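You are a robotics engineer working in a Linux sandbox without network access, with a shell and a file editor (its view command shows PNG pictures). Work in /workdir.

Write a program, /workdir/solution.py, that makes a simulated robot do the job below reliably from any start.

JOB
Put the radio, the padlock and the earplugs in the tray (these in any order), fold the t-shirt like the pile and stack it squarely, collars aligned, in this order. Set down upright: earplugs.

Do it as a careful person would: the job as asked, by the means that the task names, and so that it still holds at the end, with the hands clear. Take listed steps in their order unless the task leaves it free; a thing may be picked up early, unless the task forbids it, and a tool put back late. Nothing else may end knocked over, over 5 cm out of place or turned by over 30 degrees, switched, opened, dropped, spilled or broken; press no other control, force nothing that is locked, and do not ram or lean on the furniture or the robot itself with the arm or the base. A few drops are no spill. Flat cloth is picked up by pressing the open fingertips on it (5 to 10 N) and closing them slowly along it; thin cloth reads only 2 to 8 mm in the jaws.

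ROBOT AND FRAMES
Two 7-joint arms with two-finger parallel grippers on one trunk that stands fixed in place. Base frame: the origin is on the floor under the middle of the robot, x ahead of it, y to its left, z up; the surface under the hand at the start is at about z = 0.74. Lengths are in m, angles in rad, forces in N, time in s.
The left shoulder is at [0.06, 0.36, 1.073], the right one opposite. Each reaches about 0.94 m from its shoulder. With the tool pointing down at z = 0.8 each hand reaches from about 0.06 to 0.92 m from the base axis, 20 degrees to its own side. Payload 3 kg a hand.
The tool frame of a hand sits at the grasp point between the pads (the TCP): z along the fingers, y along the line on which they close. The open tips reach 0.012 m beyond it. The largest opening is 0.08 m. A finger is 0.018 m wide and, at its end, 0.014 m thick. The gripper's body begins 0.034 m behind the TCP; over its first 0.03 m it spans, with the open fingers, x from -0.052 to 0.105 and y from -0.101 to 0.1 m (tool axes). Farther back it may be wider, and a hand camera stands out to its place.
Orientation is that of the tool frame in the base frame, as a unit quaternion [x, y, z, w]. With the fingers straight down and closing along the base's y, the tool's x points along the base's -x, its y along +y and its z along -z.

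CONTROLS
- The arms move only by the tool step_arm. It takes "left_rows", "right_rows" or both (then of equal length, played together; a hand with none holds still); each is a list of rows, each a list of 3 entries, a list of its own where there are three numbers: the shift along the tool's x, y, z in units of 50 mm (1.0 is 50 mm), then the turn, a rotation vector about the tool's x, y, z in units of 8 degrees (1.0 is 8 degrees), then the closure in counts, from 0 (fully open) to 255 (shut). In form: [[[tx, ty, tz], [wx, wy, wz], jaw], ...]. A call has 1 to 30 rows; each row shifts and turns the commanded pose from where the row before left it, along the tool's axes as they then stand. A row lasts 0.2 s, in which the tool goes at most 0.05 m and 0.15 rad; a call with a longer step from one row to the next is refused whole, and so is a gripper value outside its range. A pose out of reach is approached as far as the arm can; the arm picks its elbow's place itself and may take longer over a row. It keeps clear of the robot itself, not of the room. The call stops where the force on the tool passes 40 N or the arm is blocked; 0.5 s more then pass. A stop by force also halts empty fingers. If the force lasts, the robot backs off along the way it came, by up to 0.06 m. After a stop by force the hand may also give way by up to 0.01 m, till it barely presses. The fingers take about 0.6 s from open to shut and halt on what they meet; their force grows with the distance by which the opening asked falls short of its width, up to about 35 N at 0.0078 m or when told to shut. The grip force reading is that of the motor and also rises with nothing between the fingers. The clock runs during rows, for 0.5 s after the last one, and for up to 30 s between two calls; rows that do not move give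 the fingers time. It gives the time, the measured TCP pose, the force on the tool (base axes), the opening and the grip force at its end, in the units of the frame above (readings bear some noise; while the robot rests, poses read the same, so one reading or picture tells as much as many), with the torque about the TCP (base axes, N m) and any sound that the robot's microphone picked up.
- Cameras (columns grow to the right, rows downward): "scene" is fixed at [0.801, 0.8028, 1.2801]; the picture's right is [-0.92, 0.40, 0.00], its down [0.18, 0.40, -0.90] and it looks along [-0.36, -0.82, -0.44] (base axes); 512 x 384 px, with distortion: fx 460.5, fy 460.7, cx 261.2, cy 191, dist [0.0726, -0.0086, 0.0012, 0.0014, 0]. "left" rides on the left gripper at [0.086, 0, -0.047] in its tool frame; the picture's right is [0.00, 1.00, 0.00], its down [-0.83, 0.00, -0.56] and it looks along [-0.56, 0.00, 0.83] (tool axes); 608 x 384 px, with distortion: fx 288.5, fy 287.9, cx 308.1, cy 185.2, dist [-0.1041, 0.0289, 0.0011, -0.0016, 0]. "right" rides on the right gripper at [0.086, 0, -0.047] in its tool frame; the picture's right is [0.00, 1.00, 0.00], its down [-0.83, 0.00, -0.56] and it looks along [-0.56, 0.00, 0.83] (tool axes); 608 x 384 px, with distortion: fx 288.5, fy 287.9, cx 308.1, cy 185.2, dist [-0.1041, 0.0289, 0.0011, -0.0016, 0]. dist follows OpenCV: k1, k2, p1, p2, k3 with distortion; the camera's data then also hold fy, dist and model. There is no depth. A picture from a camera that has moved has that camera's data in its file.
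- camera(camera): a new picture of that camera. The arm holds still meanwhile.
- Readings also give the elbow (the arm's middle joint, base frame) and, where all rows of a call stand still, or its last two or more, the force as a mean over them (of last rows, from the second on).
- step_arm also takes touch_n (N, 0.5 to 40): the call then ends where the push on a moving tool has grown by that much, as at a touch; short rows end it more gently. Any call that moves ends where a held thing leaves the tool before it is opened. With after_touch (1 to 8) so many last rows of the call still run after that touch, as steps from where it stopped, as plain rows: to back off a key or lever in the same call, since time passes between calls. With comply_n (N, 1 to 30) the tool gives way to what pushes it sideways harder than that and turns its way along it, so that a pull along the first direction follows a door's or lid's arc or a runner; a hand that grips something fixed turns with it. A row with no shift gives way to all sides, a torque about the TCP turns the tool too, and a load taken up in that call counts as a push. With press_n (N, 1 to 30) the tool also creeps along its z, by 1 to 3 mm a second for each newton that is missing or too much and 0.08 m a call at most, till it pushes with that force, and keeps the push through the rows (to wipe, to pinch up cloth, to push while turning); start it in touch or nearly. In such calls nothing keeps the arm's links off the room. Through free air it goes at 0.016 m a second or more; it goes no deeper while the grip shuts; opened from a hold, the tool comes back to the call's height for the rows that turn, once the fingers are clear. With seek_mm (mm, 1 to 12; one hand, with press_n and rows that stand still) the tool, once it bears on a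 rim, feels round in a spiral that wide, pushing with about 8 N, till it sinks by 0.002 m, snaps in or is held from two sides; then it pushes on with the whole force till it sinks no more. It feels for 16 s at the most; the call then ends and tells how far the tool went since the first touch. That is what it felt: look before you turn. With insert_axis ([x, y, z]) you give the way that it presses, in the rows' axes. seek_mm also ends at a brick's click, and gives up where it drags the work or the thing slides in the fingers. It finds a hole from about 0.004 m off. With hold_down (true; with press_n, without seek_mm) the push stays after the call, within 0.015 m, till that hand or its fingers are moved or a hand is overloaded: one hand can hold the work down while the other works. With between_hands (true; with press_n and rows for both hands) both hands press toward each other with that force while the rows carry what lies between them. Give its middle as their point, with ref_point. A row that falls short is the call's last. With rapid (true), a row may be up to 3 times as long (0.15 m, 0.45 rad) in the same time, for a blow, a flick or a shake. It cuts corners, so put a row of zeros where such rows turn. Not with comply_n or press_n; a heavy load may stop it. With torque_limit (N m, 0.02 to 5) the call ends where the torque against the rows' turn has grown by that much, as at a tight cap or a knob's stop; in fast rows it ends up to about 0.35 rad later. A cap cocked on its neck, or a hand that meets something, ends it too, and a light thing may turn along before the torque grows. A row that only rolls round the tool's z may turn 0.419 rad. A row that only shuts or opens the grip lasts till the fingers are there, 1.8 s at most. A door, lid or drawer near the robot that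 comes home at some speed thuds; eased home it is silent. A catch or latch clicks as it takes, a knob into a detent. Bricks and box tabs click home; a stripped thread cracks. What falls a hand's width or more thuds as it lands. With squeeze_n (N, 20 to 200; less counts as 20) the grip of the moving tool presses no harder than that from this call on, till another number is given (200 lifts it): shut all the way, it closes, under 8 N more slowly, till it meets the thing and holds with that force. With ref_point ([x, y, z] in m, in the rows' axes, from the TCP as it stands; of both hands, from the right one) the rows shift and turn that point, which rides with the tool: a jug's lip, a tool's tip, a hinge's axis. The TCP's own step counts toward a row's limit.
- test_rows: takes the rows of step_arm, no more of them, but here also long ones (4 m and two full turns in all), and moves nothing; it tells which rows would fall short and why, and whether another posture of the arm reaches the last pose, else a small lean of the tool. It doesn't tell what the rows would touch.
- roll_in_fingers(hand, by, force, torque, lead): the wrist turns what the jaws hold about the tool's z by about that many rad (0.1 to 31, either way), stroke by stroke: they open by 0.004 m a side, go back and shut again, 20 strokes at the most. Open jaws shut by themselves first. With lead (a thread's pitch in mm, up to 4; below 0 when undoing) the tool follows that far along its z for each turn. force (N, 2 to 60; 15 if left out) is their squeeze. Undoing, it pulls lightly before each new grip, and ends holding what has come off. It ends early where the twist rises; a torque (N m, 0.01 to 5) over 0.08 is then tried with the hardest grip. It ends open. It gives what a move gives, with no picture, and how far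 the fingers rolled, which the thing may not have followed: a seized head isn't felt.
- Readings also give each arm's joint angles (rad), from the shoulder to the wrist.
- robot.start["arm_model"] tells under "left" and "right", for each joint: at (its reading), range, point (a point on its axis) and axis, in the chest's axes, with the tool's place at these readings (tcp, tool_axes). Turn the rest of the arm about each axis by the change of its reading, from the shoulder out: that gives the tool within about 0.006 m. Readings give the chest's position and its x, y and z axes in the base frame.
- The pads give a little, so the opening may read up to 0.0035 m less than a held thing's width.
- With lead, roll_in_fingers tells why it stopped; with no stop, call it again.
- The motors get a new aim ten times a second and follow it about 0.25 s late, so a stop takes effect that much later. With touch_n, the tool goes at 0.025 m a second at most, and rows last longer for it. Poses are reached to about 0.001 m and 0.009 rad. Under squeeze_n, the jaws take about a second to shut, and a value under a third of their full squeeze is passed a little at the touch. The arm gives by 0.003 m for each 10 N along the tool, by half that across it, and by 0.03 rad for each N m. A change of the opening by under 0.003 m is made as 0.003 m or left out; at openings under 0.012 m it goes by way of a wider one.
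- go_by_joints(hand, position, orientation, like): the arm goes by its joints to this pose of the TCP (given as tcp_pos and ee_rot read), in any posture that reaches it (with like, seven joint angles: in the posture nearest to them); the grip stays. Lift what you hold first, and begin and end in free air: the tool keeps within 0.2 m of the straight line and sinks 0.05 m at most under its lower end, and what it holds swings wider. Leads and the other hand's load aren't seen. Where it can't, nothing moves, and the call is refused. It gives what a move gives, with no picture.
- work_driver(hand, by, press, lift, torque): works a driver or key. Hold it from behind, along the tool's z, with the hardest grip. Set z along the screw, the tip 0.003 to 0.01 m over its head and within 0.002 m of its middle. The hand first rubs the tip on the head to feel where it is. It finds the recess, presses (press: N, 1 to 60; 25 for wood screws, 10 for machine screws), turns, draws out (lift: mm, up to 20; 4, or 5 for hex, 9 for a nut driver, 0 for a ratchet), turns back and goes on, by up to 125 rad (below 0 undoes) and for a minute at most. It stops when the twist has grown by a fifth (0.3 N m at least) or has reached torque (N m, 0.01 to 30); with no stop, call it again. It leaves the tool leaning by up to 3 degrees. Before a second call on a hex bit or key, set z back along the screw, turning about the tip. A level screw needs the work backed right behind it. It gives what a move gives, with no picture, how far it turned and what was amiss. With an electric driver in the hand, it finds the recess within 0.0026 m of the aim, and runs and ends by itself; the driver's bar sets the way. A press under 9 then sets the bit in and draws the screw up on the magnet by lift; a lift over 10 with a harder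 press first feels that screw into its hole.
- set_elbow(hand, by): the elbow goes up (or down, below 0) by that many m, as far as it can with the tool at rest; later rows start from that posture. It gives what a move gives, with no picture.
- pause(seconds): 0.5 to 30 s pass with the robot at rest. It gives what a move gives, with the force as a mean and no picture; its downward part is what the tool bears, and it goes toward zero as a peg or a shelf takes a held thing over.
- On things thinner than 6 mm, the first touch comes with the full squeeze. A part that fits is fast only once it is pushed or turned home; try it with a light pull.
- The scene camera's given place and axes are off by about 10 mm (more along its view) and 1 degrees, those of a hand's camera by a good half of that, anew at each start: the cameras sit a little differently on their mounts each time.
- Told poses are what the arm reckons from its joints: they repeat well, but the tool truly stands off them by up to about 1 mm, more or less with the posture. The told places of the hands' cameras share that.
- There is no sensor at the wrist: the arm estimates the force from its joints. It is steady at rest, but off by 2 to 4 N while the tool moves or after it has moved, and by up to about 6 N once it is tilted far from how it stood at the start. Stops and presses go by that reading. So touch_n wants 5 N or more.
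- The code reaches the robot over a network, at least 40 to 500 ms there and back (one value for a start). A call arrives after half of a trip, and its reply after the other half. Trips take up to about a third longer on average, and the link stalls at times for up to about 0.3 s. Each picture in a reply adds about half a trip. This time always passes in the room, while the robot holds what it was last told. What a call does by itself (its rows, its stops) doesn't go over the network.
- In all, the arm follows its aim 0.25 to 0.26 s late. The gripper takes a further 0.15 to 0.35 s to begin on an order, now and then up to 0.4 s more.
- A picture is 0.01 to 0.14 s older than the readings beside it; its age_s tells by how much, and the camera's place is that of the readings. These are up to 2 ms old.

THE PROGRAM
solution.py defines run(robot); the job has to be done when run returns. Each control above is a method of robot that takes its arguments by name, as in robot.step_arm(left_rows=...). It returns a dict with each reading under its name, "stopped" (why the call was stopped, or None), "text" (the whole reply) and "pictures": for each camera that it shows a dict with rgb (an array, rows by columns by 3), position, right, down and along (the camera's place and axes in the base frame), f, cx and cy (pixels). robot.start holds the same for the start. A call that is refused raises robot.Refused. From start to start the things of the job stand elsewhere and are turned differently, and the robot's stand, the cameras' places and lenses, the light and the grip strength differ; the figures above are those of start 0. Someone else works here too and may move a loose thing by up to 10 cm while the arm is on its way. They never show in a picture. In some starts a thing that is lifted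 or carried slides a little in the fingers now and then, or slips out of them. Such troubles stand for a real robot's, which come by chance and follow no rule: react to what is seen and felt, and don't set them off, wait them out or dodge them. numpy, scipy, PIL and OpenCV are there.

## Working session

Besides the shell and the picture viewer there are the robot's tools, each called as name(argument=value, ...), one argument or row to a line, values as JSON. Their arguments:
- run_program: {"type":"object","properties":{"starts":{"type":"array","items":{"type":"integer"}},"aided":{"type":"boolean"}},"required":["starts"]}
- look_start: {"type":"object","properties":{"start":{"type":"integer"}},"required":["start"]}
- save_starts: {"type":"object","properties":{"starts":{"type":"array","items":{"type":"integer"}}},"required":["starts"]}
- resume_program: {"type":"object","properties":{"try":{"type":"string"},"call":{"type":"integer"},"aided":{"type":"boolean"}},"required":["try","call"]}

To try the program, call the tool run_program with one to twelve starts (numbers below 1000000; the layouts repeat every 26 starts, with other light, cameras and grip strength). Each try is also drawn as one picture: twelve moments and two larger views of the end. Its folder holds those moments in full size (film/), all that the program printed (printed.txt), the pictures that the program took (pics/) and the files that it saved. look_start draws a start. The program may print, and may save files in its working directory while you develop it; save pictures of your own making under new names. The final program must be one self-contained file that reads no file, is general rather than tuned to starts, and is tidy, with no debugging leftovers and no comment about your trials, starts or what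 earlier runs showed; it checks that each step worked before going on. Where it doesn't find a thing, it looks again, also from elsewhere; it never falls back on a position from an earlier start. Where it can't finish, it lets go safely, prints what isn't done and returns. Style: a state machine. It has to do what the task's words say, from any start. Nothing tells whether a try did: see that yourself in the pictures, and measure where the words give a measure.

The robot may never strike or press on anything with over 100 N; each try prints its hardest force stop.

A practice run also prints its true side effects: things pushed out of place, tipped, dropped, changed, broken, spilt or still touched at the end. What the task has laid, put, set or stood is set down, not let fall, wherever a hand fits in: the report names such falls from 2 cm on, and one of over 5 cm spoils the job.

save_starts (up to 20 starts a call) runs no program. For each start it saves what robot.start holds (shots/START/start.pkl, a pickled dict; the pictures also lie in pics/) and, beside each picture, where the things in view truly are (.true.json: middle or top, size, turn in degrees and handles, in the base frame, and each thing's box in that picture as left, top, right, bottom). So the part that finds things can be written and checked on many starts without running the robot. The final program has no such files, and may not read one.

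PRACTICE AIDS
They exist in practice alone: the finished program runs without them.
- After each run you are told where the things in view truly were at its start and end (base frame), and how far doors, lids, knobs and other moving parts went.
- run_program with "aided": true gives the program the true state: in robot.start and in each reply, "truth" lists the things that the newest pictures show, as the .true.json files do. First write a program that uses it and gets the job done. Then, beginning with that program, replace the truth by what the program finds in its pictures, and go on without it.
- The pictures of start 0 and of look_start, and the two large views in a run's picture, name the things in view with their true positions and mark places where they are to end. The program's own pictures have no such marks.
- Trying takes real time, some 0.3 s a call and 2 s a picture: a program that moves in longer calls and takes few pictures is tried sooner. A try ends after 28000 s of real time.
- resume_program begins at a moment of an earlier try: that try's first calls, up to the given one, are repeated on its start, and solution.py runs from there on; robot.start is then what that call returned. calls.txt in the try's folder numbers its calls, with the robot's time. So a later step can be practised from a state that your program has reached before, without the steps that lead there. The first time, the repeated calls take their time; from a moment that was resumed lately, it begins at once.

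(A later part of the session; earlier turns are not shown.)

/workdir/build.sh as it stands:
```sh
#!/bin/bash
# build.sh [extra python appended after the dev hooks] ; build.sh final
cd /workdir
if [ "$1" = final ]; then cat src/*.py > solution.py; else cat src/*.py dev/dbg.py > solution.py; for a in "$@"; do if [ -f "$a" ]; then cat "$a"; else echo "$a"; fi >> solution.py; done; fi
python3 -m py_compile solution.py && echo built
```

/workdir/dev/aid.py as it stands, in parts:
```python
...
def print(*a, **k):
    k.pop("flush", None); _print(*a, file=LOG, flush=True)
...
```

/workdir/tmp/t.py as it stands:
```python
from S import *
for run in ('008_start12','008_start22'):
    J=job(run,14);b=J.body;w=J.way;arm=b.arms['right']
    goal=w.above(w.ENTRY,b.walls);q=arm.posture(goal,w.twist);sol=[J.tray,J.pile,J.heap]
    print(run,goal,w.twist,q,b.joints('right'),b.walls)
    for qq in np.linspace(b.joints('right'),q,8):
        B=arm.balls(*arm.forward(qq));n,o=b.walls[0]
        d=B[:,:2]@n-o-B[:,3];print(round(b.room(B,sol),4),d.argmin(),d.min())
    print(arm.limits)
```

```bash
cd /workdir; cat src/k_shirt.py | tail -n +251; cat src/z_run.py
```

```text
        """For each hand a grip on its corner at the strip's collar end, so far out that both hands have room."""
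        strip, outline, grips = self.shirt.midline(self.sheet), self.shirt.outline, {}
        for hand in HANDS:
            ahead, aside = (strip.local(outline) * (1, SIDE[hand])).T
            corner = outline[np.argmax(ahead + 0.93 * aside + 3 * np.minimum(aside - 0.083, 0))]
            out = heading(strip.angle + SIDE[hand] * 0.6)
            grips[hand] = pose(corner - 0.03 * out, 0.017, angle_of(out) - SIDE[hand] * QUARTER, 0.2), out
        return grips

    def overhang(self):
        """By how much the strip's hem reaches past the table's edge."""
        return -self.table.deep(self.sheet.point(-self.sheet.half[0], 0))

    def setback(self):
        """How far to draw the strip back for its hem to hang over the edge and both hands to reach its collar end."""
        grips = self.collar_grips()
        for back in np.arange(0, 0.3, 0.005):
            shift = -back * self.table.inward
            if self.overhang() + back > OVERHANG - 0.005 and all(
                    self.body.arms[h].lean(p + np.r_[0.019 * out + shift, 0, 0, 0, 0]) < 0.03 for h, (p, out) in grips.items()):
                break
        return back and back + 0.012

    def shift_shirt(self):
        """Slide the t-shirt inward or outward, pressing as near to its leading end as can be."""
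        table, shirt, sheet = self.table, self.shirt, self.sheet
        axis, shift = sheet or Solid(shirt.centre, table.yaw, (0, 0), 0.0), self.goal * table.inward
        hand = "left" if table.across(axis.centre) > -0.06 else "right"
        inside = shirt.grid.depth(shirt.mask)
        press = max((axis.point(ahead, 0) for ahead in np.arange(-0.2, 0.1, 0.005)), key=lambda xy: (
            min(table.deep([xy, xy + shift]).min(), 0.07), min(shirt.grid.read(inside, xy), 0.05),
            -max(self.body.arms[hand].lean(pose(p, 0.02)) for p in (xy, xy + shift)), xy @ shift))
        self.park(OTHER[hand])
        self.cloth.slide(hand, [pose(xy, 0, axis.angle) for xy in (press, press + shift)], (0.03 if sheet else 0.05, 0.016), 7)
        self.sheet = sheet and sheet.shifted(shift)
        return "read_shirt"

    def fold_half(self):
        """Fold the collar end over onto the hem, where the collar falls open over the edge; then slide the packet in.

        Lifting the collar end draws the strip in until no more of it hangs over the edge than is safe.
        """
        strip, grips, paths = self.shirt.midline(self.sheet), self.collar_grips(), {}
        crease = self.overhang() - OVERHANG
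        self.cloth.pinch(grips, 0.038, least=0.0023)
        for hand, (grip, _) in grips.items():
            ahead, aside = strip.local(grip[:2]) + (0.18 * crease, SIDE[hand] * 0.005)
            paths[hand] = [pose(strip.point(crease + share * ahead, aside), height, *grip[3:]) for share, height in TURNOVER]
        self.cloth.carry(paths, speed=0.15)
        self.cloth.release(HANDS)
        self.halved = True
        self.packet = Solid(strip.point(crease - 0.12, 0), strip.angle + math.pi, (0.12, 0.105), 0.03)
        self.body.travel({h: self.body.rising(h, 0.17) for h in HANDS})
        self.park("right")
        press = strip.point(crease - 0.085, 0)
        shift = (0.225 - self.table.deep(press)) * self.table.inward
        self.cloth.slide("left", [pose(xy, 0, strip.angle) for xy in (press, press + shift)])
        self.packet = self.packet.shifted(shift)
        return "line_up"

    # ------------------------------------------------------------ the t-shirt: stacking it

    @staticmethod
    def astride(box, ahead, height):
        """Poses for both hands, facing each other across the axis of the packet or the pile."""
        return {h: pose(box.point(ahead, SIDE[h] * 0.078), height, box.angle - SIDE[h] * QUARTER, 0.12) for h in HANDS}

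    def strain(self, poses):
        return max(self.body.arms[h].lean(p) for h, p in poses.items())

    def station(self, pile, margin):
        """Where the packet has to lie for both hands to draw it onto a pile that stands so; None if they cannot."""
        table = self.table
        across = table.across(pile.corners).min() - 0.15 - margin
        station = Solid(table.place(table.deep(pile.corners).max() + 0.03, across), table.yaw, self.packet.half, 0.03)
        roomy = across > table.across(self.tray.corners).max() + 0.17 + margin / 2
        reached = (self.strain(self.astride(station, margin - 0.1, 0.02)) < 0.03
                   and self.strain(self.astride(pile, 0.115 + margin, 0.278)) < 0.45)
        return station if roomy and reached else None

    def berth(self, view):
        """The nearest place at which both hands reach over the pile and to which it can be pushed; or None."""
        pile, table = self.pile, self.table
        if self.station(pile, self.margin - 0.02):
            return pile
        grid = Grid.around(pile.centre, 0.3, 0.003)
        top = view.top(grid)
        clutter = grid.xy[opened(top.seen & ~top.table, 3) & (pile.distance(grid.xy) > 0.03) & table.covers(grid)]
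        ways = [heading(table.yaw + a) for a in np.radians(np.arange(180, 281, 5))]
        ways = [way for way in ways if self.cloth.can_shove(pile, way, clutter)]
        places = []
        for way in ways:
            along = (pile.shifted(length * way) for length in np.arange(0.03, 0.5, 0.01))
            along = (p for p in along if table.deep(p.centre) > 0.11 and self.distance("left", p.centre) > 0.425)
            places += itertools.islice((p for p in along if self.station(p, self.margin)), 1)
        return min(places, key=lambda place: np.linalg.norm(place.centre - pile.centre), default=None)

    def see_pile(self, height=PILE_HEIGHT):
        view = self.overlook(self.pile.centre, 0.38, ["left"]) or self.body.look("left")
        pile = find_pile([view], self.pile, height)
        if pile is None:
            raise Trouble("the pile does not show as it should")
        self.pile = pile
        return view

    def see_packet(self):
        view = self.overlook(self.packet.centre, 0.36, ["left"]) or self.body.look("left")
        self.shirt = Shirt([view], self.table, self.packet.centre, [self.tray, self.pile], 0.015)
        self.packet = self.shirt.packet()
        if self.packet is None:
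            raise Trouble("the folded t-shirt has lost its shape")

    def line_up(self):
        """Choose the next move that brings the pile within reach of both hands and the packet beside it."""
        self.park("right")
        view = self.see_pile()
        self.home = self.home or self.pile
        berth = self.berth(view)
        if berth is None and self.table.deep(self.pile.centre) > 0.22:
            return "pull_pile"
        if berth is None:
            self.margin -= 0.012
            return "line_up" if self.margin > -0.02 else self.give_up()
        self.see_packet()
        if self.refolds < 2 and (max(self.shirt.jut(self.packet, side) for side in (1, -1)) > 0.027
                                 or np.abs(self.packet.half - self.pile.half - 0.003).max() > 0.015):
            return self.refold("the t-shirt is not folded like the pile")
        station = self.station(berth, self.margin) or self.station(berth, self.margin - 0.02)
        offset, twist = station.local(self.packet.centre), wrap(station.angle - self.packet.angle)
        if (abs(twist) > 0.2 or not -0.02 < offset[0] < 0.04 or not -0.03 < offset[1] < 0.025
                or self.strain(self.astride(self.packet, -0.105, 0.02)) > 0.05):
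            self.goal = station
            return "slide_packet"
        self.goal = berth
        return "stack" if berth is self.pile else "push_pile"

    def slide_packet(self):
        """Twist the packet round, so that its collar points away, and slide it to its station."""
        packet, goal = self.packet, self.goal
        hand = min(HANDS, key=lambda h: self.distance(h, goal.centre))
        outward = goal.centre - self.shoulders[hand][:2]
        offset = goal.local(goal.centre - max(0.0, np.linalg.norm(outward) - 0.765) * unit(outward))
        twist = wrap(goal.angle - packet.angle)
        yaw = angle_of(outward) - SIDE[hand] * 0.8 - twist / 2
        pivot = packet.centre + max(0.0, 0.17 - self.table.deep(packet.centre)) * self.table.inward
        turning = [pose(pivot, 0, yaw), pose(pivot, 0, yaw + twist)] if abs(twist) > 0.8 else []
        self.make_way(hand, packet.centre, goal.centre)
        self.cloth.slide(hand, [pose(packet.point(*offset), 0, yaw), *turning,
                                pose(goal.point(*offset) + 0.04 * (goal.centre - packet.centre), 0, yaw + 1.03 * twist)])
        self.packet = goal
        return "line_up"

    def pull_pile(self):
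        """Draw a pile whose far side is out of reach nearer by pressing on its top, along which the fingers slip."""
        outward = self.pile.centre - self.shoulders["left"][:2]
        way, yaw = -unit(outward), angle_of(outward)
        press = self.pile.centre + max(-0.02, np.linalg.norm(outward) - 0.79) * way
        self.cloth.slide("left", [pose(xy, 0, yaw) for xy in (press, press + 0.11 * way)], (0.06, 0.054), 8, 0.02)
        self.pile = self.pile.shifted(0.06 * way)
        return "line_up"

    def push_pile(self):
        self.pile = self.cloth.shove(self.pile, self.goal.centre - self.pile.centre)
        return "line_up"

    def stack(self):
        """Lift the packet by its fold till it hangs, and lay it on the pile from the far edge toward the near one."""
        packet, pile, grips = self.packet, self.pile, {}
        for hand, grip in self.astride(packet, 0.0, 0.017).items():
            fold = self.shirt.reach(grip[:2], -packet.along, (-0.006, 0, 0.006)).mean()
            grips[hand] = grip - np.r_[(fold - 0.034) * packet.along, 0, 0, 0, 0], -packet.along
        self.body.travel({h: [raised(p, 0.25) + np.r_[SIDE[h] * 0.04 * self.table.left, 0, 0, 0, 0]]
                          for h, (p, _) in grips.items()}, speed=0.35, spin=1.6)
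        self.cloth.pinch(grips, 0.047, press=8)

        def over(box, *stations):
            return {h: [self.astride(box, packet.local(grips[h][0][:2])[0] + ahead, height)[h]
                        + np.r_[SIDE[h] * 0.003 * left_of(box.along), 0, 0, 0, 0]
                        for ahead, height in stations] for h in HANDS}

        self.cloth.carry(over(packet, *LIFTING), speed=0.15)
        self.cloth.carry(over(pile, LAYING[0]), speed=0.12)
        self.cloth.carry(over(pile, *LAYING[1:]), speed=0.1)
        self.cloth.release(HANDS, 0.04)
        self.body.travel({h: [raised(self.body.pose(h), 0.2)] for h in HANDS}, speed=0.15)
        return "check_stack"

    def check_stack(self):
        """See from above each side whether the t-shirt covers the pile squarely, collar on collar, with nothing sticking out."""
        pile = self.pile
        self.park("right")
        views = {side: self.overlook(pile.point(0.06, side * 0.12), 0.38, ["left"], pile.angle) or self.body.look("left")
                 for side in (1, -1)}
        stack = find_pile(views.values(), pile, STACK_HEIGHT)
        if stack:
            jut = max(Shirt([view], None, stack.centre, [], 0.05).jut(stack, side) for side, view in views.items())
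            overlap = np.abs(pile.local(stack.corners)).max(0) - pile.half
            self.stacked = jut < 0.017 and overlap.max() < 0.035 and abs(wrap(stack.angle - pile.angle)) < 0.2
            self.pile = stack
        self.ending = self.stacked or self.refolds >= 2
        return "return_pile" if self.ending else "unstack"

    def unstack(self):
        """Lift a t-shirt that lies badly off the pile and put it back where it was taken."""
        yaw, grip, rest = self.table.yaw - QUARTER, self.pile.point(0.03, -0.03), self.packet.point(-0.06, 0)
        self.cloth.pinch({"left": (pose(grip, 0.017, yaw), np.zeros(2))}, 0.04, floor=PILE_HEIGHT)
        self.cloth.carry({"left": [pose(grip, 0.46, yaw), pose(rest, 0.46, yaw), pose(rest, 0.05, yaw)]})
        self.cloth.release(["left"])
        self.see_pile()
        return self.refold("the t-shirt did not lie neatly on the pile")

    def refold(self, reason):
        print(f"Folding again: {reason}")
        self.refolds, self.halved, self.sheet = self.refolds + 1, False, None
        return "read_shirt"

    def return_pile(self):
        """Push the pile, with or without the t-shirt on it, back to where it stood, and steer it to its old turn."""
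        pile = self.pile
        shift = self.cloth.leg(pile, self.home.point(0.005, 0.006))
        if shift is None:
            return "finish" if self.ending else "read_shirt"
        twist = np.clip(wrap(self.home.angle - pile.angle), *np.array([-1, 1]) * min(0.2, 1.2 * np.linalg.norm(shift)))
        self.park("right")
        self.go("left", [self.cloth.hovering(self.cloth.pusher(pile, unit(shift)), 0.17)])
        run_up = RUN_UP if pile.height == PILE_HEIGHT else 0.018
        self.pile = self.cloth.shove(pile, shift, twist, run_up + 0.01 * self.troubles["pile"])
        self.troubles["pile"] += np.linalg.norm(self.pile.centre - pile.centre) < 0.005
        self.see_pile(pile.height)
        return "return_pile"


def run(robot):
    Job(robot).run()
```

```bash
cd /workdir; ./build.sh dev/t.py 'STOP_AT=("read_shirt",)'; python3 -c "
import random
r=random.SystemRandom(); x=[r.randrange(1000,1000000) for _ in range(10)]; print(x,[v%26 for v in x])"; grep -A60 "STATE return_pile" runs/064_start123/log.txt | cut -c1-210 | head -70
```

```text
built
[279884, 906008, 933838, 192745, 486012, 261343, 87357, 553067, 402608, 952036] [20, 12, 22, 7, 20, 17, 23, 21, 24, 20]
STATE return_pile after #261 cpu 31.7
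  #262 [540.4|3287] go_b n= {'hand': 'left'} l:[0.483 0.192 0.91 ] g39.7 F[ 2. -1.  0.] r:[ 0.42 -0.32  1.08] g39.4 F[ 0.  4. -1.] 
  #263 [542.2|3288] step n=2 {'rapid': True} l:[0.494 0.194 0.84 ] g79.7 F[ 2. -1. -1.] 
  #264 [543.4|3290] step n=2  l:[0.494 0.193 0.794] g79.7 F[ 0. -2.  1.] 
  #265 [545.6|3298] step n=1 {'touch_n': 11} l:[0.494 0.193 0.759] g79.7 F[ 1. -3.  0.] 
  #266 [548.7|3337] step n=11  l:[0.63  0.196 0.759] g79.7 F[-0. -2.  2.] 
  #267 [550.6|3354] step n=5  l:[0.61  0.193 0.91 ] g79.7 F[2. 1. 0.] 
  #268 [554.3|3359] go_b n= {'hand': 'left'} l:[0.759 0.244 1.12 ] g79.7 F[ 0. -2.  0.] r:[ 0.42 -0.32  1.08] g39.4 F[ 1.  2. -0.] 
  #269 look left shot 55
   SHIRT -> return_pile [[0.851, 0.288, 0.053], [0.846, 0.197, 0.063], [0.788, 0.159, 0.056], [0.755, 0.252, 0.058], [0.87, 0.252, 0.043]] open 0.28 top 0.815 c [0.753, 0.222] PILE [([0.754, 0.226], -75.0), ([0
   area 0.0485 sheet (array([0.599, 0.013]), array([0.471, 0.352]), 0.031) packet (array([ 0.774, -0.065]), array([0.236, 0.205]), np.float64(0.052)) pile (array([0.756, 0.224]), array([0.23 , 0.215]), np.float
STATE return_pile after #269 cpu 32.1
  #270 [560.6|3368] go_b n= {'hand': 'left'} l:[0.789 0.079 0.91 ] g79.7 F[ 0. -0.  1.] r:[ 0.42 -0.32  1.08] g39.4 F[1. 1. 0.] 
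  #271 [562.2|3370] step n=2 {'rapid': True} l:[0.786 0.091 0.84 ] g79.7 F[1. 1. 2.] 
  #272 [563.4|3372] step n=2  l:[0.786 0.092 0.795] g79.7 F[ 2. -2. -0.] 
  #273 [565.7|3383] step n=1 {'touch_n': 11} l:[0.786 0.09  0.759] g79.7 F[ 2. -2.  2.] 
  #274 [571.0|3481] step n=22  l:[0.718 0.381 0.759] g79.7 F[ 3. -3.  0.] 
  #275 [572.8|3494] step n=5  l:[0.723 0.36  0.909] g79.7 F[ 1. -3. -1.] 
  #276 [575.4|3497] go_b n= {'hand': 'left'} l:[0.694 0.473 1.12 ] g79.7 F[ 1. -1.  1.] r:[ 0.42 -0.32  1.08] g39.4 F[ 2.  2. -1.] 
  #277 look left shot 56
   SHIRT -> return_pile [[0.828, 0.543, 0.052], [0.805, 0.459, 0.064], [0.74, 0.431, 0.054], [0.727, 0.525, 0.058], [0.84, 0.505, 0.043]] open 0.27 top 0.815 c [0.718, 0.498] PILE [([0.721, 0.499], -86.0), ([0.
   area 0.0485 sheet (array([0.599, 0.013]), array([0.471, 0.352]), 0.031) packet (array([ 0.774, -0.065]), array([0.236, 0.205]), np.float64(0.052)) pile (array([0.719, 0.499]), array([0.231, 0.214]), np.float
STATE return_pile after #277 cpu 32.6
  #278 [579.9|3504] go_b n= {'hand': 'left'} l:[0.563 0.495 0.91 ] g79.7 F[ 0. -3.  0.] r:[ 0.42 -0.32  1.08] g39.4 F[ 2.  2. -0.] 
  #279 [581.1|3505] step n=2 {'rapid': True} l:[0.575 0.494 0.842] g79.7 F[ 1. -1.  1.] 
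  #280 [582.4|3507] step n=2  l:[0.574 0.495 0.793] g79.7 F[ 0. -1.  1.] 
  #281 [584.6|3513] step n=1 {'touch_n': 11} l:[0.575 0.495 0.759] g79.7 F[-0. -2.  1.] 
  #282 [586.6|3533] step n=10  l:[0.623 0.492 0.76 ] g79.7 F[-0.  0. -1.] stopped in row 6 (left hand): the force on the tool passed its limit a
  #283 [588.5|3544] step n=5  l:[0.603 0.491 0.911] g79.7 F[ 1. -0.  0.] 
  #284 [591.5|3547] go_b n= {'hand': 'left'} l:[0.745 0.522 1.12 ] g79.7 F[ 2. -1.  0.] r:[ 0.42 -0.32  1.08] g39.4 F[-0.  1.  0.] 
  #285 look left shot 57
   SHIRT -> return_pile [[0.856, 0.556, 0.052], [0.839, 0.471, 0.063], [0.776, 0.439, 0.054], [0.756, 0.531, 0.058], [0.871, 0.519, 0.042]] open 0.28 top 0.815 c [0.75, 0.504] PILE [([0.752, 0.505], -83.0), ([0
   area 0.0485 sheet (array([0.599, 0.013]), array([0.471, 0.352]), 0.031) packet (array([ 0.774, -0.065]), array([0.236, 0.205]), np.float64(0.052)) pile (array([0.751, 0.507]), array([0.231, 0.209]), np.float
STATE return_pile after #285 cpu 33.0
  #286 [595.2|3553] go_b n= {'hand': 'left'} l:[0.596 0.493 0.91 ] g79.7 F[ 1. -1.  2.] r:[ 0.42 -0.32  1.08] g39.4 F[ 0.  1. -0.] 
  #287 [596.6|3554] step n=2 {'rapid': True} l:[0.608 0.495 0.84 ] g79.7 F[ 4. -2. -0.] 
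  #288 [598.0|3555] step n=2  l:[0.608 0.495 0.796] g79.7 F[ 0. -2.  0.] 
  #289 [600.3|3562] step n=1 {'touch_n': 11} l:[0.608 0.494 0.759] g79.7 F[ 0. -2.  2.] 
  #290 [603.1|3596] step n=10  l:[0.728 0.49  0.759] g79.7 F[-0. -0.  2.] 
  #291 [605.0|3607] step n=5  l:[0.708 0.489 0.91 ] g79.7 F[ 0. -1.  2.] 
  #292 [606.7|3609] go_b n= {'hand': 'left'} l:[0.661 0.476 1.119] g79.7 F[-0. -1. -0.] r:[ 0.42 -0.32  1.08] g39.4 F[ 0.  1. -1.] 
  #293 look left shot 58
   SHIRT -> return_pile [[0.95, 0.587, 0.052], [0.945, 0.5, 0.063], [0.887, 0.46, 0.054], [0.855, 0.549, 0.058], [0.97, 0.553, 0.042]] open 0.28 top 0.815 c [0.852, 0.521] PILE [([0.854, 0.522], -75.0), ([0.858
   area 0.0485 sheet (array([0.599, 0.013]), array([0.471, 0.352]), 0.031) packet (array([ 0.774, -0.065]), array([0.236, 0.205]), np.float64(0.052)) pile (array([0.844, 0.521]), array([0.245, 0.209]), np.float
STATE return_pile after #293 cpu 33.4
   SHIRT -> finish [[0.95, 0.587, 0.052], [0.945, 0.5, 0.063], [0.887, 0.46, 0.054], [0.855, 0.549, 0.058], [0.97, 0.553, 0.042]] open 0.28 top 0.815 c [0.852, 0.521] PILE [([0.854, 0.522], -75.0), ([0.858, 0.5
   area 0.0485 sheet (array([0.599, 0.013]), array([0.471, 0.352]), 0.031) packet (array([ 0.774, -0.065]), array([0.236, 0.205]), np.float64(0.052)) pile (array([0.844, 0.521]), array([0.245, 0.209]), np.float
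```

run_program(
  starts=[110,117,279884,906008,933838,192745,261343,87357,402608,486000,952020,553050],
  aided=true,
)

```text
start 110: the program ran to its end; ended at 101 s after 57 calls; force stops 0; side effects: none; picture: runs/065_start110/film.png
truly, at the start (base frame, m): radio middle [0.5, -0.138, 0.755], turned -142.0 degrees; shirt tray top [0.69, -0.35, 0.744], turned -90.0 degrees; padlock middle [0.534, 0.016, 0.75], turned -123.0 degrees; earplugs middle [0.525, 0.23, 0.762], turned -81.0 degrees; blue t-shirt middle [0.649, 0.078, 0.77], its own corners (two of the hem, then the upper outer ends) [[0.57, 0.091, 0.742], [0.641, 0.049, 0.744], [0.646, -0.008, 0.741], [0.585, 0.161, 0.741]], the middle of its top edge [0.75, 0.063, 0.749], 18% lying open; tray middle [0.69, -0.35, 0.76], turned -90.0 degrees; folded blue t-shirt middle [0.78, 0.406, 0.771], turned -65.0 degrees
truly, at the end (base frame, m): radio middle [0.73, -0.356, 0.759], turned -180.0 degrees; shirt tray top [0.69, -0.35, 0.744], turned -90.0 degrees; padlock middle [0.644, -0.384, 0.754], turned -90.0 degrees; earplugs middle [0.646, -0.333, 0.766], turned -80.0 degrees; blue t-shirt middle [0.649, 0.078, 0.77], its own corners (two of the hem, then the upper outer ends) [[0.57, 0.091, 0.742], [0.641, 0.049, 0.744], [0.646, -0.008, 0.741], [0.585, 0.161, 0.741]], the middle of its top edge [0.75, 0.063, 0.749], 18% lying open; tray middle [0.69, -0.35, 0.76], turned -90.0 degrees; bus coupler middle [0.505, 0.707, 0.748], turned -2.0 degrees; brown mailer right inner wall middle [0.553, 0.799, 0.741], turned to -0.0 degrees (shut 90.0, open 0.0); licence key case middle [0.62, 0.707, 0.748], turned 3.0 degrees; brown mailer right wall top middle [0.553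, 0.837, 0.741], turned to -0.0 degrees (shut 90.0, open 0.0); brown mailer right front ear middle [0.467, 0.892, 0.741], turned to -0.0 degrees (shut 90.0, open 0.0)
truly, parts that move: brown mailer right inner wall turns from 90 (shut) to 0 (open) degrees: -0 at the start, -0 to -0 on the way, -0 at the end; brown mailer right wall top turns from 90 (shut) to 0 (open) degrees: -0 at the start, -0 to -0 on the way, -0 at the end; brown mailer right front ear turns from 90 (shut) to 0 (open) degrees: -0 at the start, -0 to -0 on the way, -0 at the end
Not done: the t-shirt not folded and stacked

start 117: the program ran to its end; ended at 118 s after 68 calls; force stops 0; side effects: none; picture: runs/065_start117/film.png
truly, at the start (base frame, m): radio middle [0.455, -0.338, 0.755], turned -168.0 degrees; shirt tray top [0.69, -0.35, 0.744], turned -90.0 degrees; padlock middle [0.661, -0.111, 0.75], turned 171.0 degrees; earplugs middle [0.478, 0.183, 0.762], turned 115.0 degrees; blue t-shirt middle [0.653, 0.145, 0.77], its own corners (two of the hem, then the upper outer ends) [[0.572, 0.15, 0.742], [0.647, 0.114, 0.744], [0.657, 0.058, 0.741], [0.581, 0.222, 0.741]], the middle of its top edge [0.755, 0.139, 0.749], 18% lying open; tray middle [0.69, -0.35, 0.76], turned -90.0 degrees; folded blue t-shirt middle [0.585, 0.47, 0.771], turned -83.0 degrees
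truly, at the end (base frame, m): radio middle [0.734, -0.349, 0.759], turned -179.0 degrees; shirt tray top [0.69, -0.35, 0.744], turned -90.0 degrees; padlock middle [0.65, -0.38, 0.754], turned -179.0 degrees; earplugs middle [0.647, -0.282, 0.766], turned 26.0 degrees; blue t-shirt middle [0.653, 0.145, 0.77], its own corners (two of the hem, then the upper outer ends) [[0.572, 0.15, 0.742], [0.647, 0.114, 0.744], [0.657, 0.058, 0.741], [0.581, 0.222, 0.741]], the middle of its top edge [0.755, 0.139, 0.749], 18% lying open; tray middle [0.69, -0.35, 0.76], turned -90.0 degrees; folded blue t-shirt middle [0.585, 0.47, 0.771], turned -83.0 degrees; folded blue t-shirt middle [0.597, 0.48, 0.75], turned -85.0 degrees
Not done: the t-shirt not folded and stacked

start 279884: the program ran to its end; ended at 114 s after 56 calls; force stops 0; side effects: none; picture: runs/065_start279884/film.png
truly, at the start (base frame, m): radio middle [0.488, -0.524, 0.755], turned -125.0 degrees; shirt tray top [0.69, -0.45, 0.744], turned -90.0 degrees; padlock middle [0.461, -0.162, 0.75], turned 41.0 degrees; earplugs middle [0.456, 0.154, 0.762], turned 17.0 degrees; blue t-shirt middle [0.647, -0.019, 0.77], its own corners (two of the hem, then the upper outer ends) [[0.568, -0.033, 0.742], [0.649, -0.05, 0.744], [0.672, -0.102, 0.741], [0.56, 0.039, 0.741]], the middle of its top edge [0.748, 0.0, 0.749], 18% lying open; tray middle [0.69, -0.45, 0.76], turned -90.0 degrees; folded blue t-shirt middle [0.637, 0.309, 0.771], turned -94.0 degrees; folded blue t-shirt middle [0.646, 0.308, 0.75], turned -96.0 degrees
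truly, at the end (base frame, m): radio middle [0.73, -0.455, 0.759], turned 0.0 degrees; shirt tray top [0.69, -0.45, 0.744], turned -90.0 degrees; padlock middle [0.646, -0.484, 0.754], turned 1.0 degrees; earplugs middle [0.646, -0.386, 0.766], turned -119.0 degrees; blue t-shirt middle [0.647, -0.019, 0.77], its own corners (two of the hem, then the upper outer ends) [[0.568, -0.033, 0.742], [0.649, -0.05, 0.744], [0.672, -0.102, 0.741], [0.56, 0.039, 0.741]], the middle of its top edge [0.748, 0.0, 0.749], 18% lying open; tray middle [0.69, -0.45, 0.76], turned -90.0 degrees
Not done: the t-shirt not folded and stacked

start 906008: the program ran to its end; ended at 139 s after 76 calls; force stops 0; side effects: none; picture: runs/065_start906008/film.png
truly, at the start (base frame, m): radio middle [0.348, -0.288, 0.755], turned 147.0 degrees; shirt tray top [0.54, -0.4, 0.744], turned -90.0 degrees; padlock middle [0.351, -0.09, 0.75], turned 116.0 degrees; earplugs middle [0.404, 0.324, 0.762], turned -136.0 degrees; blue t-shirt middle [0.484, 0.048, 0.77], its own corners (two of the hem, then the upper outer ends) [[0.407, 0.071, 0.742], [0.472, 0.02, 0.744], [0.47, -0.037, 0.741], [0.432, 0.139, 0.741]], the middle of its top edge [0.583, 0.02, 0.749], 18% lying open; tray middle [0.54, -0.4, 0.76], turned -90.0 degrees
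truly, at the end (base frame, m): radio middle [0.576, -0.409, 0.759], turned 180.0 degrees; shirt tray top [0.54, -0.4, 0.744], turned -90.0 degrees; padlock middle [0.494, -0.433, 0.754], turned 90.0 degrees; earplugs middle [0.494, -0.382, 0.766], turned 88.0 degrees; blue t-shirt middle [0.484, 0.048, 0.77], its own corners (two of the hem, then the upper outer ends) [[0.407, 0.071, 0.742], [0.472, 0.02, 0.744], [0.47, -0.037, 0.741], [0.432, 0.139, 0.741]], the middle of its top edge [0.583, 0.02, 0.749], 18% lying open; tray middle [0.54, -0.4, 0.76], turned -90.0 degrees; folded blue t-shirt middle [0.601, 0.466, 0.771], turned -88.0 degrees; folded blue t-shirt middle [0.61, 0.471, 0.75], turned -90.0 degrees
truly, parts that move: brown mailer right inner wall turns from 90 (shut) to 0 (open) degrees: -0 at the start, -0 to -0 on the way, -0 at the end
Not done: the t-shirt not folded and stacked

start 933838: the program ran to its end; ended at 92 s after 57 calls; force stops 0; side effects: none; picture: runs/065_start933838/film.png
truly, at the start (base frame, m): radio middle [0.422, -0.382, 0.755], turned -107.0 degrees; shirt tray top [0.64, -0.35, 0.744], turned -90.0 degrees; padlock middle [0.47, -0.137, 0.75], turned 53.0 degrees; earplugs middle [0.512, 0.279, 0.762], turned -117.0 degrees; blue t-shirt middle [0.688, 0.041, 0.77], its own corners (two of the hem, then the upper outer ends) [[0.607, 0.046, 0.742], [0.682, 0.011, 0.744], [0.692, -0.045, 0.741], [0.616, 0.118, 0.741]], the middle of its top edge [0.79, 0.036, 0.749], 18% lying open; tray middle [0.64, -0.35, 0.76], turned -90.0 degrees
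truly, at the end (base frame, m): radio middle [0.661, -0.38, 0.759], turned -90.0 degrees; shirt tray top [0.64, -0.35, 0.744], turned -90.0 degrees; padlock middle [0.685, -0.308, 0.754], turned -179.0 degrees; earplugs middle [0.605, -0.295, 0.766], turned 107.0 degrees; blue t-shirt middle [0.688, 0.041, 0.77], its own corners (two of the hem, then the upper outer ends) [[0.607, 0.046, 0.742], [0.682, 0.011, 0.744], [0.692, -0.045, 0.741], [0.616, 0.118, 0.741]], the middle of its top edge [0.79, 0.036, 0.749], 18% lying open; tray middle [0.64, -0.35, 0.76], turned -90.0 degrees; bus coupler middle [0.455, 0.707, 0.748], turned -2.0 degrees; licence key case middle [0.57, 0.707, 0.748], turned 3.0 degrees; brown mailer right inner wall middle [0.503, 0.799, 0.741], turned to -0.0 degrees (shut 90.0, open 0.0); brown mailer right wall top middle [0.503, 0.837, 0.741], turned to -0.0 degrees (shut 90.0, open 0.0); brown mailer right front ear middle [0.417, 0.892, 0.741], turned to -0.0 degrees (shut 90.0, open 0.0); brown mailer right outer wall middle [0.503, 0.876, 0.741], turned to -0.0 degrees (shut 90.0, open 0.0)
truly, parts that move: brown mailer right inner wall turns from 90 (shut) to 0 (open) degrees: -0 at the start, -0 to -0 on the way, -0 at the end; brown mailer right wall top turns from 90 (shut) to 0 (open) degrees: -0 at the start, -0 to -0 on the way, -0 at the end; brown mailer right front ear turns from 90 (shut) to 0 (open) degrees: -0 at the start, -0 to -0 on the way, -0 at the end; brown mailer right outer wall turns from 90 (shut) to 0 (open) degrees: -0 at the start, -0 to -0 on the way, -0 at the end
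Not done: the t-shirt not folded and stacked

start 192745: the program ran to its end; ended at 124 s after 57 calls; force stops 0; side effects: none; picture: runs/065_start192745/film.png
truly, at the start (base frame, m): radio middle [0.529, 0.037, 0.755], turned 14.0 degrees; shirt tray top [0.69, -0.35, 0.744], turned -90.0 degrees; padlock middle [0.51, -0.205, 0.75], turned -68.0 degrees; earplugs middle [0.557, 0.245, 0.762], turned 102.0 degrees; blue t-shirt middle [0.701, 0.033, 0.77], its own corners (two of the hem, then the upper outer ends) [[0.62, 0.04, 0.742], [0.694, 0.003, 0.744], [0.703, -0.053, 0.741], [0.631, 0.112, 0.741]], the middle of its top edge [0.802, 0.026, 0.749], 18% lying open; tray middle [0.69, -0.35, 0.76], turned -90.0 degrees; folded blue t-shirt middle [0.657, 0.434, 0.771], turned -75.0 degrees; folded blue t-shirt middle [0.667, 0.447, 0.75], turned -78.0 degrees
truly, at the end (base frame, m): radio middle [0.725, -0.361, 0.759], turned 0.0 degrees; shirt tray top [0.69, -0.35, 0.744], turned -90.0 degrees; padlock middle [0.643, -0.383, 0.754], turned -90.0 degrees; earplugs middle [0.646, -0.331, 0.766], turned -33.0 degrees; blue t-shirt middle [0.701, 0.033, 0.77], its own corners (two of the hem, then the upper outer ends) [[0.62, 0.04, 0.742], [0.694, 0.003, 0.744], [0.703, -0.053, 0.741], [0.631, 0.112, 0.741]], the middle of its top edge [0.802, 0.026, 0.749], 18% lying open; tray middle [0.69, -0.35, 0.76], turned -90.0 degrees; bus coupler middle [0.505, 0.707, 0.748], turned -2.0 degrees; brown mailer right inner wall middle [0.553, 0.799, 0.741], turned to -0.0 degrees (shut 90.0, open 0.0); licence key case middle [0.62, 0.707, 0.748], turned 3.0 degrees; brown mailer right wall top middle [0.553, 0.837, 0.741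], turned to -0.0 degrees (shut 90.0, open 0.0); brown mailer right front ear middle [0.467, 0.892, 0.741], turned to -0.0 degrees (shut 90.0, open 0.0)
truly, parts that move: brown mailer right inner wall turns from 90 (shut) to 0 (open) degrees: -0 at the start, -0 to -0 on the way, -0 at the end; brown mailer right wall top turns from 90 (shut) to 0 (open) degrees: -0 at the start, -0 to -0 on the way, -0 at the end; brown mailer right front ear turns from 90 (shut) to 0 (open) degrees: -0 at the start, -0 to -0 on the way, -0 at the end
Not done: the t-shirt not folded and stacked

start 261343: the program ran to its end; ended at 117 s after 70 calls; force stops 0; side effects: none; picture: runs/065_start261343/film.png
truly, at the start (base frame, m): radio middle [0.432, -0.154, 0.755], turned -79.0 degrees; shirt tray top [0.54, -0.4, 0.744], turned -90.0 degrees; padlock middle [0.358, -0.267, 0.75], turned 28.0 degrees; earplugs middle [0.323, 0.426, 0.762], turned 114.0 degrees; blue t-shirt middle [0.528, 0.002, 0.77], its own corners (two of the hem, then the upper outer ends) [[0.451, 0.023, 0.742], [0.517, -0.027, 0.744], [0.515, -0.084, 0.741], [0.474, 0.092, 0.741]], the middle of its top edge [0.627, -0.024, 0.749], 18% lying open; tray middle [0.54, -0.4, 0.76], turned -90.0 degrees
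truly, at the end (base frame, m): radio middle [0.558, -0.43, 0.759], turned -90.0 degrees; shirt tray top [0.54, -0.4, 0.744], turned -90.0 degrees; padlock middle [0.586, -0.357, 0.754], turned -180.0 degrees; earplugs middle [0.505, -0.342, 0.766], turned -21.0 degrees; blue t-shirt middle [0.528, 0.002, 0.77], its own corners (two of the hem, then the upper outer ends) [[0.451, 0.023, 0.742], [0.517, -0.027, 0.744], [0.515, -0.084, 0.741], [0.474, 0.092, 0.741]], the middle of its top edge [0.627, -0.024, 0.749], 18% lying open; tray middle [0.54, -0.4, 0.76], turned -90.0 degrees; bus coupler middle [0.355, 0.657, 0.748], turned -2.0 degrees; licence key case middle [0.47, 0.657, 0.748], turned 3.0 degrees; folded blue t-shirt middle [0.539, 0.471, 0.771], turned -88.0 degrees; folded blue t-shirt middle [0.548, 0.477, 0.75], turned -90.0 degrees
truly, parts that move: brown mailer right inner wall turns from 90 (shut) to 0 (open) degrees: -0 at the start, -0 to -0 on the way, -0 at the end; brown mailer right wall top turns from 90 (shut) to 0 (open) degrees: -0 at the start, -0 to -0 on the way, -0 at the end; brown mailer right outer wall turns from 90 (shut) to 0 (open) degrees: -0 at the start, -0 to -0 on the way, -0 at the end; brown mailer right front ear turns from 90 (shut) to 0 (open) degrees: -0 at the start, -0 to -0 on the way, -0 at the end; brown mailer right back ear turns from 90 (shut) to 0 (open) degrees: 0 at the start, 0 to 0 on the way, 0 at the end
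Not done: the t-shirt not folded and stacked

start 87357: the program ran to its end; ended at 86 s after 56 calls; force stops 0; side effects: none; picture: runs/065_start87357/film.png
truly, at the start (base frame, m): radio middle [0.529, -0.473, 0.755], turned 171.0 degrees; shirt tray top [0.69, -0.5, 0.744], turned -90.0 degrees; padlock middle [0.513, -0.255, 0.75], turned -119.0 degrees; earplugs middle [0.503, -0.081, 0.762], turned -6.0 degrees; blue t-shirt middle [0.723, -0.01, 0.77], its own corners (two of the hem, then the upper outer ends) [[0.647, 0.014, 0.742], [0.711, -0.038, 0.744], [0.707, -0.095, 0.741], [0.672, 0.082, 0.741]], the middle of its top edge [0.821, -0.039, 0.749], 18% lying open; folded blue t-shirt middle [0.603, 0.336, 0.771], turned -61.0 degrees; folded blue t-shirt middle [0.609, 0.345, 0.75], turned -63.0 degrees
truly, at the end (base frame, m): radio middle [0.728, -0.505, 0.759], turned 179.0 degrees; shirt tray top [0.69, -0.5, 0.744], turned -90.0 degrees; padlock middle [0.64, -0.532, 0.754], turned -90.0 degrees; earplugs middle [0.643, -0.48, 0.766], turned 38.0 degrees; blue t-shirt middle [0.723, -0.01, 0.77], its own corners (two of the hem, then the upper outer ends) [[0.647, 0.014, 0.742], [0.711, -0.038, 0.744], [0.707, -0.095, 0.741], [0.672, 0.082, 0.741]], the middle of its top edge [0.821, -0.039, 0.749], 18% lying open; tray middle [0.69, -0.5, 0.76], turned -90.0 degrees; bus coupler middle [0.505, 0.557, 0.748], turned -2.0 degrees; folded blue t-shirt middle [0.603, 0.336, 0.771], turned -61.0 degrees
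Not done: the t-shirt not folded and stacked

start 402608: the program ran to its end; ended at 134 s after 70 calls; force stops 0; side effects: none; picture: runs/065_start402608/film.png
truly, at the start (base frame, m): radio middle [0.596, -0.226, 0.755], turned 128.0 degrees; shirt tray top [0.69, -0.45, 0.744], turned -90.0 degrees; padlock middle [0.495, -0.341, 0.75], turned -108.0 degrees; earplugs middle [0.444, 0.352, 0.762], turned 117.0 degrees; blue t-shirt middle [0.737, 0.002, 0.77], its own corners (two of the hem, then the upper outer ends) [[0.657, -0.01, 0.742], [0.738, -0.029, 0.744], [0.76, -0.081, 0.741], [0.651, 0.062, 0.741]], the middle of its top edge [0.838, 0.019, 0.749], 18% lying open; tray middle [0.69, -0.45, 0.76], turned -90.0 degrees; folded blue t-shirt middle [0.699, 0.409, 0.771], turned -100.0 degrees; folded blue t-shirt middle [0.709, 0.405, 0.75], turned -103.0 degrees
truly, at the end (base frame, m): radio middle [0.731, -0.461, 0.759], turned -180.0 degrees; shirt tray top [0.69, -0.45, 0.744], turned -90.0 degrees; padlock middle [0.643, -0.485, 0.754], turned -90.0 degrees; earplugs middle [0.646, -0.434, 0.766], turned -17.0 degrees; blue t-shirt middle [0.737, 0.002, 0.77], its own corners (two of the hem, then the upper outer ends) [[0.657, -0.01, 0.742], [0.738, -0.029, 0.744], [0.76, -0.081, 0.741], [0.651, 0.062, 0.741]], the middle of its top edge [0.838, 0.019, 0.749], 18% lying open; tray middle [0.69, -0.45, 0.76], turned -90.0 degrees; folded blue t-shirt middle [0.699, 0.409, 0.771], turned -100.0 degrees; folded blue t-shirt middle [0.709, 0.405, 0.75], turned -103.0 degrees
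truly, parts that move: brown mailer right inner wall turns from 90 (shut) to 0 (open) degrees: -0 at the start, -0 to -0 on the way, -0 at the end; brown mailer right wall top turns from 90 (shut) to 0 (open) degrees: -0 at the start, -0 to -0 on the way, -0 at the end
Not done: the t-shirt not folded and stacked

start 486000: the program ran to its end; ended at 92 s after 64 calls; force stops 0; side effects: none; picture: runs/065_start486000/film.png
truly, at the start (base frame, m): radio middle [0.657, -0.236, 0.755], turned -119.0 degrees; shirt tray top [0.74, -0.45, 0.744], turned -90.0 degrees; padlock middle [0.571, -0.345, 0.75], turned 58.0 degrees; earplugs middle [0.588, 0.127, 0.762], turned 14.0 degrees; blue t-shirt middle [0.723, -0.021, 0.77], its own corners (two of the hem, then the upper outer ends) [[0.645, -0.004, 0.742], [0.714, -0.049, 0.744], [0.716, -0.107, 0.741], [0.664, 0.066, 0.741]], the middle of its top edge [0.823, -0.04, 0.749], 18% lying open; tray middle [0.74, -0.45, 0.76], turned -90.0 degrees; folded blue t-shirt middle [0.752, 0.402, 0.771], turned -90.0 degrees
truly, at the end (base frame, m): radio middle [0.778, -0.458, 0.759], turned -180.0 degrees; shirt tray top [0.74, -0.45, 0.744], turned -90.0 degrees; padlock middle [0.688, -0.483, 0.754], turned 90.0 degrees; earplugs middle [0.693, -0.429, 0.766], turned 59.0 degrees; blue t-shirt middle [0.723, -0.021, 0.77], its own corners (two of the hem, then the upper outer ends) [[0.645, -0.004, 0.742], [0.714, -0.049, 0.744], [0.716, -0.107, 0.741], [0.664, 0.066, 0.741]], the middle of its top edge [0.823, -0.04, 0.749], 18% lying open; tray middle [0.74, -0.45, 0.76], turned -90.0 degrees
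pick_item: the fingers met something beside the radio
Not done: the t-shirt not folded and stacked

start 952020: the program ran to its end; ended at 128 s after 70 calls; force stops 0; side effects: none; picture: runs/065_start952020/film.png
truly, at the start (base frame, m): radio middle [0.594, -0.074, 0.755], turned -19.0 degrees; shirt tray top [0.74, -0.4, 0.744], turned -90.0 degrees; padlock middle [0.661, -0.209, 0.75], turned -31.0 degrees; earplugs middle [0.738, 0.217, 0.762], turned -121.0 degrees; blue t-shirt middle [0.722, 0.061, 0.77], its own corners (two of the hem, then the upper outer ends) [[0.647, 0.09, 0.742], [0.708, 0.033, 0.744], [0.701, -0.023, 0.741], [0.677, 0.155, 0.741]], the middle of its top edge [0.818, 0.025, 0.749], 18% lying open; folded blue t-shirt middle [0.753, 0.442, 0.771], turned -64.0 degrees; tray middle [0.74, -0.4, 0.76], turned -90.0 degrees
truly, at the end (base frame, m): radio middle [0.781, -0.411, 0.759], turned 0.0 degrees; shirt tray top [0.74, -0.4, 0.744], turned -90.0 degrees; padlock middle [0.694, -0.434, 0.754], turned -89.0 degrees; earplugs middle [0.696, -0.385, 0.766], turned 103.0 degrees; blue t-shirt middle [0.722, 0.061, 0.77], its own corners (two of the hem, then the upper outer ends) [[0.647, 0.09, 0.742], [0.708, 0.033, 0.744], [0.701, -0.023, 0.741], [0.677, 0.155, 0.741]], the middle of its top edge [0.818, 0.025, 0.749], 18% lying open; tray middle [0.74, -0.4, 0.76], turned -90.0 degrees
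Not done: the t-shirt not folded and stacked

start 553050: the program ran to its end; ended at 138 s after 78 calls; force stops 0; side effects: none; picture: runs/065_start553050/film.png
truly, at the start (base frame, m): radio middle [0.594, -0.074, 0.755], turned -19.0 degrees; shirt tray top [0.74, -0.4, 0.744], turned -90.0 degrees; padlock middle [0.661, -0.209, 0.75], turned -31.0 degrees; earplugs middle [0.738, 0.217, 0.762], turned -121.0 degrees; blue t-shirt middle [0.722, 0.061, 0.77], its own corners (two of the hem, then the upper outer ends) [[0.647, 0.09, 0.742], [0.708, 0.033, 0.744], [0.701, -0.023, 0.741], [0.677, 0.155, 0.741]], the middle of its top edge [0.818, 0.025, 0.749], 18% lying open; tray middle [0.74, -0.4, 0.76], turned -90.0 degrees; folded blue t-shirt middle [0.753, 0.442, 0.771], turned -64.0 degrees; folded blue t-shirt middle [0.76, 0.45, 0.75], turned -67.0 degrees
truly, at the end (base frame, m): radio middle [0.778, -0.412, 0.759], turned 0.0 degrees; shirt tray top [0.74, -0.4, 0.744], turned -90.0 degrees; padlock middle [0.693, -0.434, 0.754], turned -90.0 degrees; earplugs middle [0.693, -0.384, 0.766], turned 148.0 degrees; blue t-shirt middle [0.722, 0.061, 0.77], its own corners (two of the hem, then the upper outer ends) [[0.647, 0.09, 0.742], [0.708, 0.033, 0.744], [0.701, -0.023, 0.741], [0.677, 0.155, 0.741]], the middle of its top edge [0.818, 0.025, 0.749], 18% lying open; tray middle [0.74, -0.4, 0.76], turned -90.0 degrees
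pick_item: the fingers met something beside the earplugs
Not done: the t-shirt not folded and stacked
```

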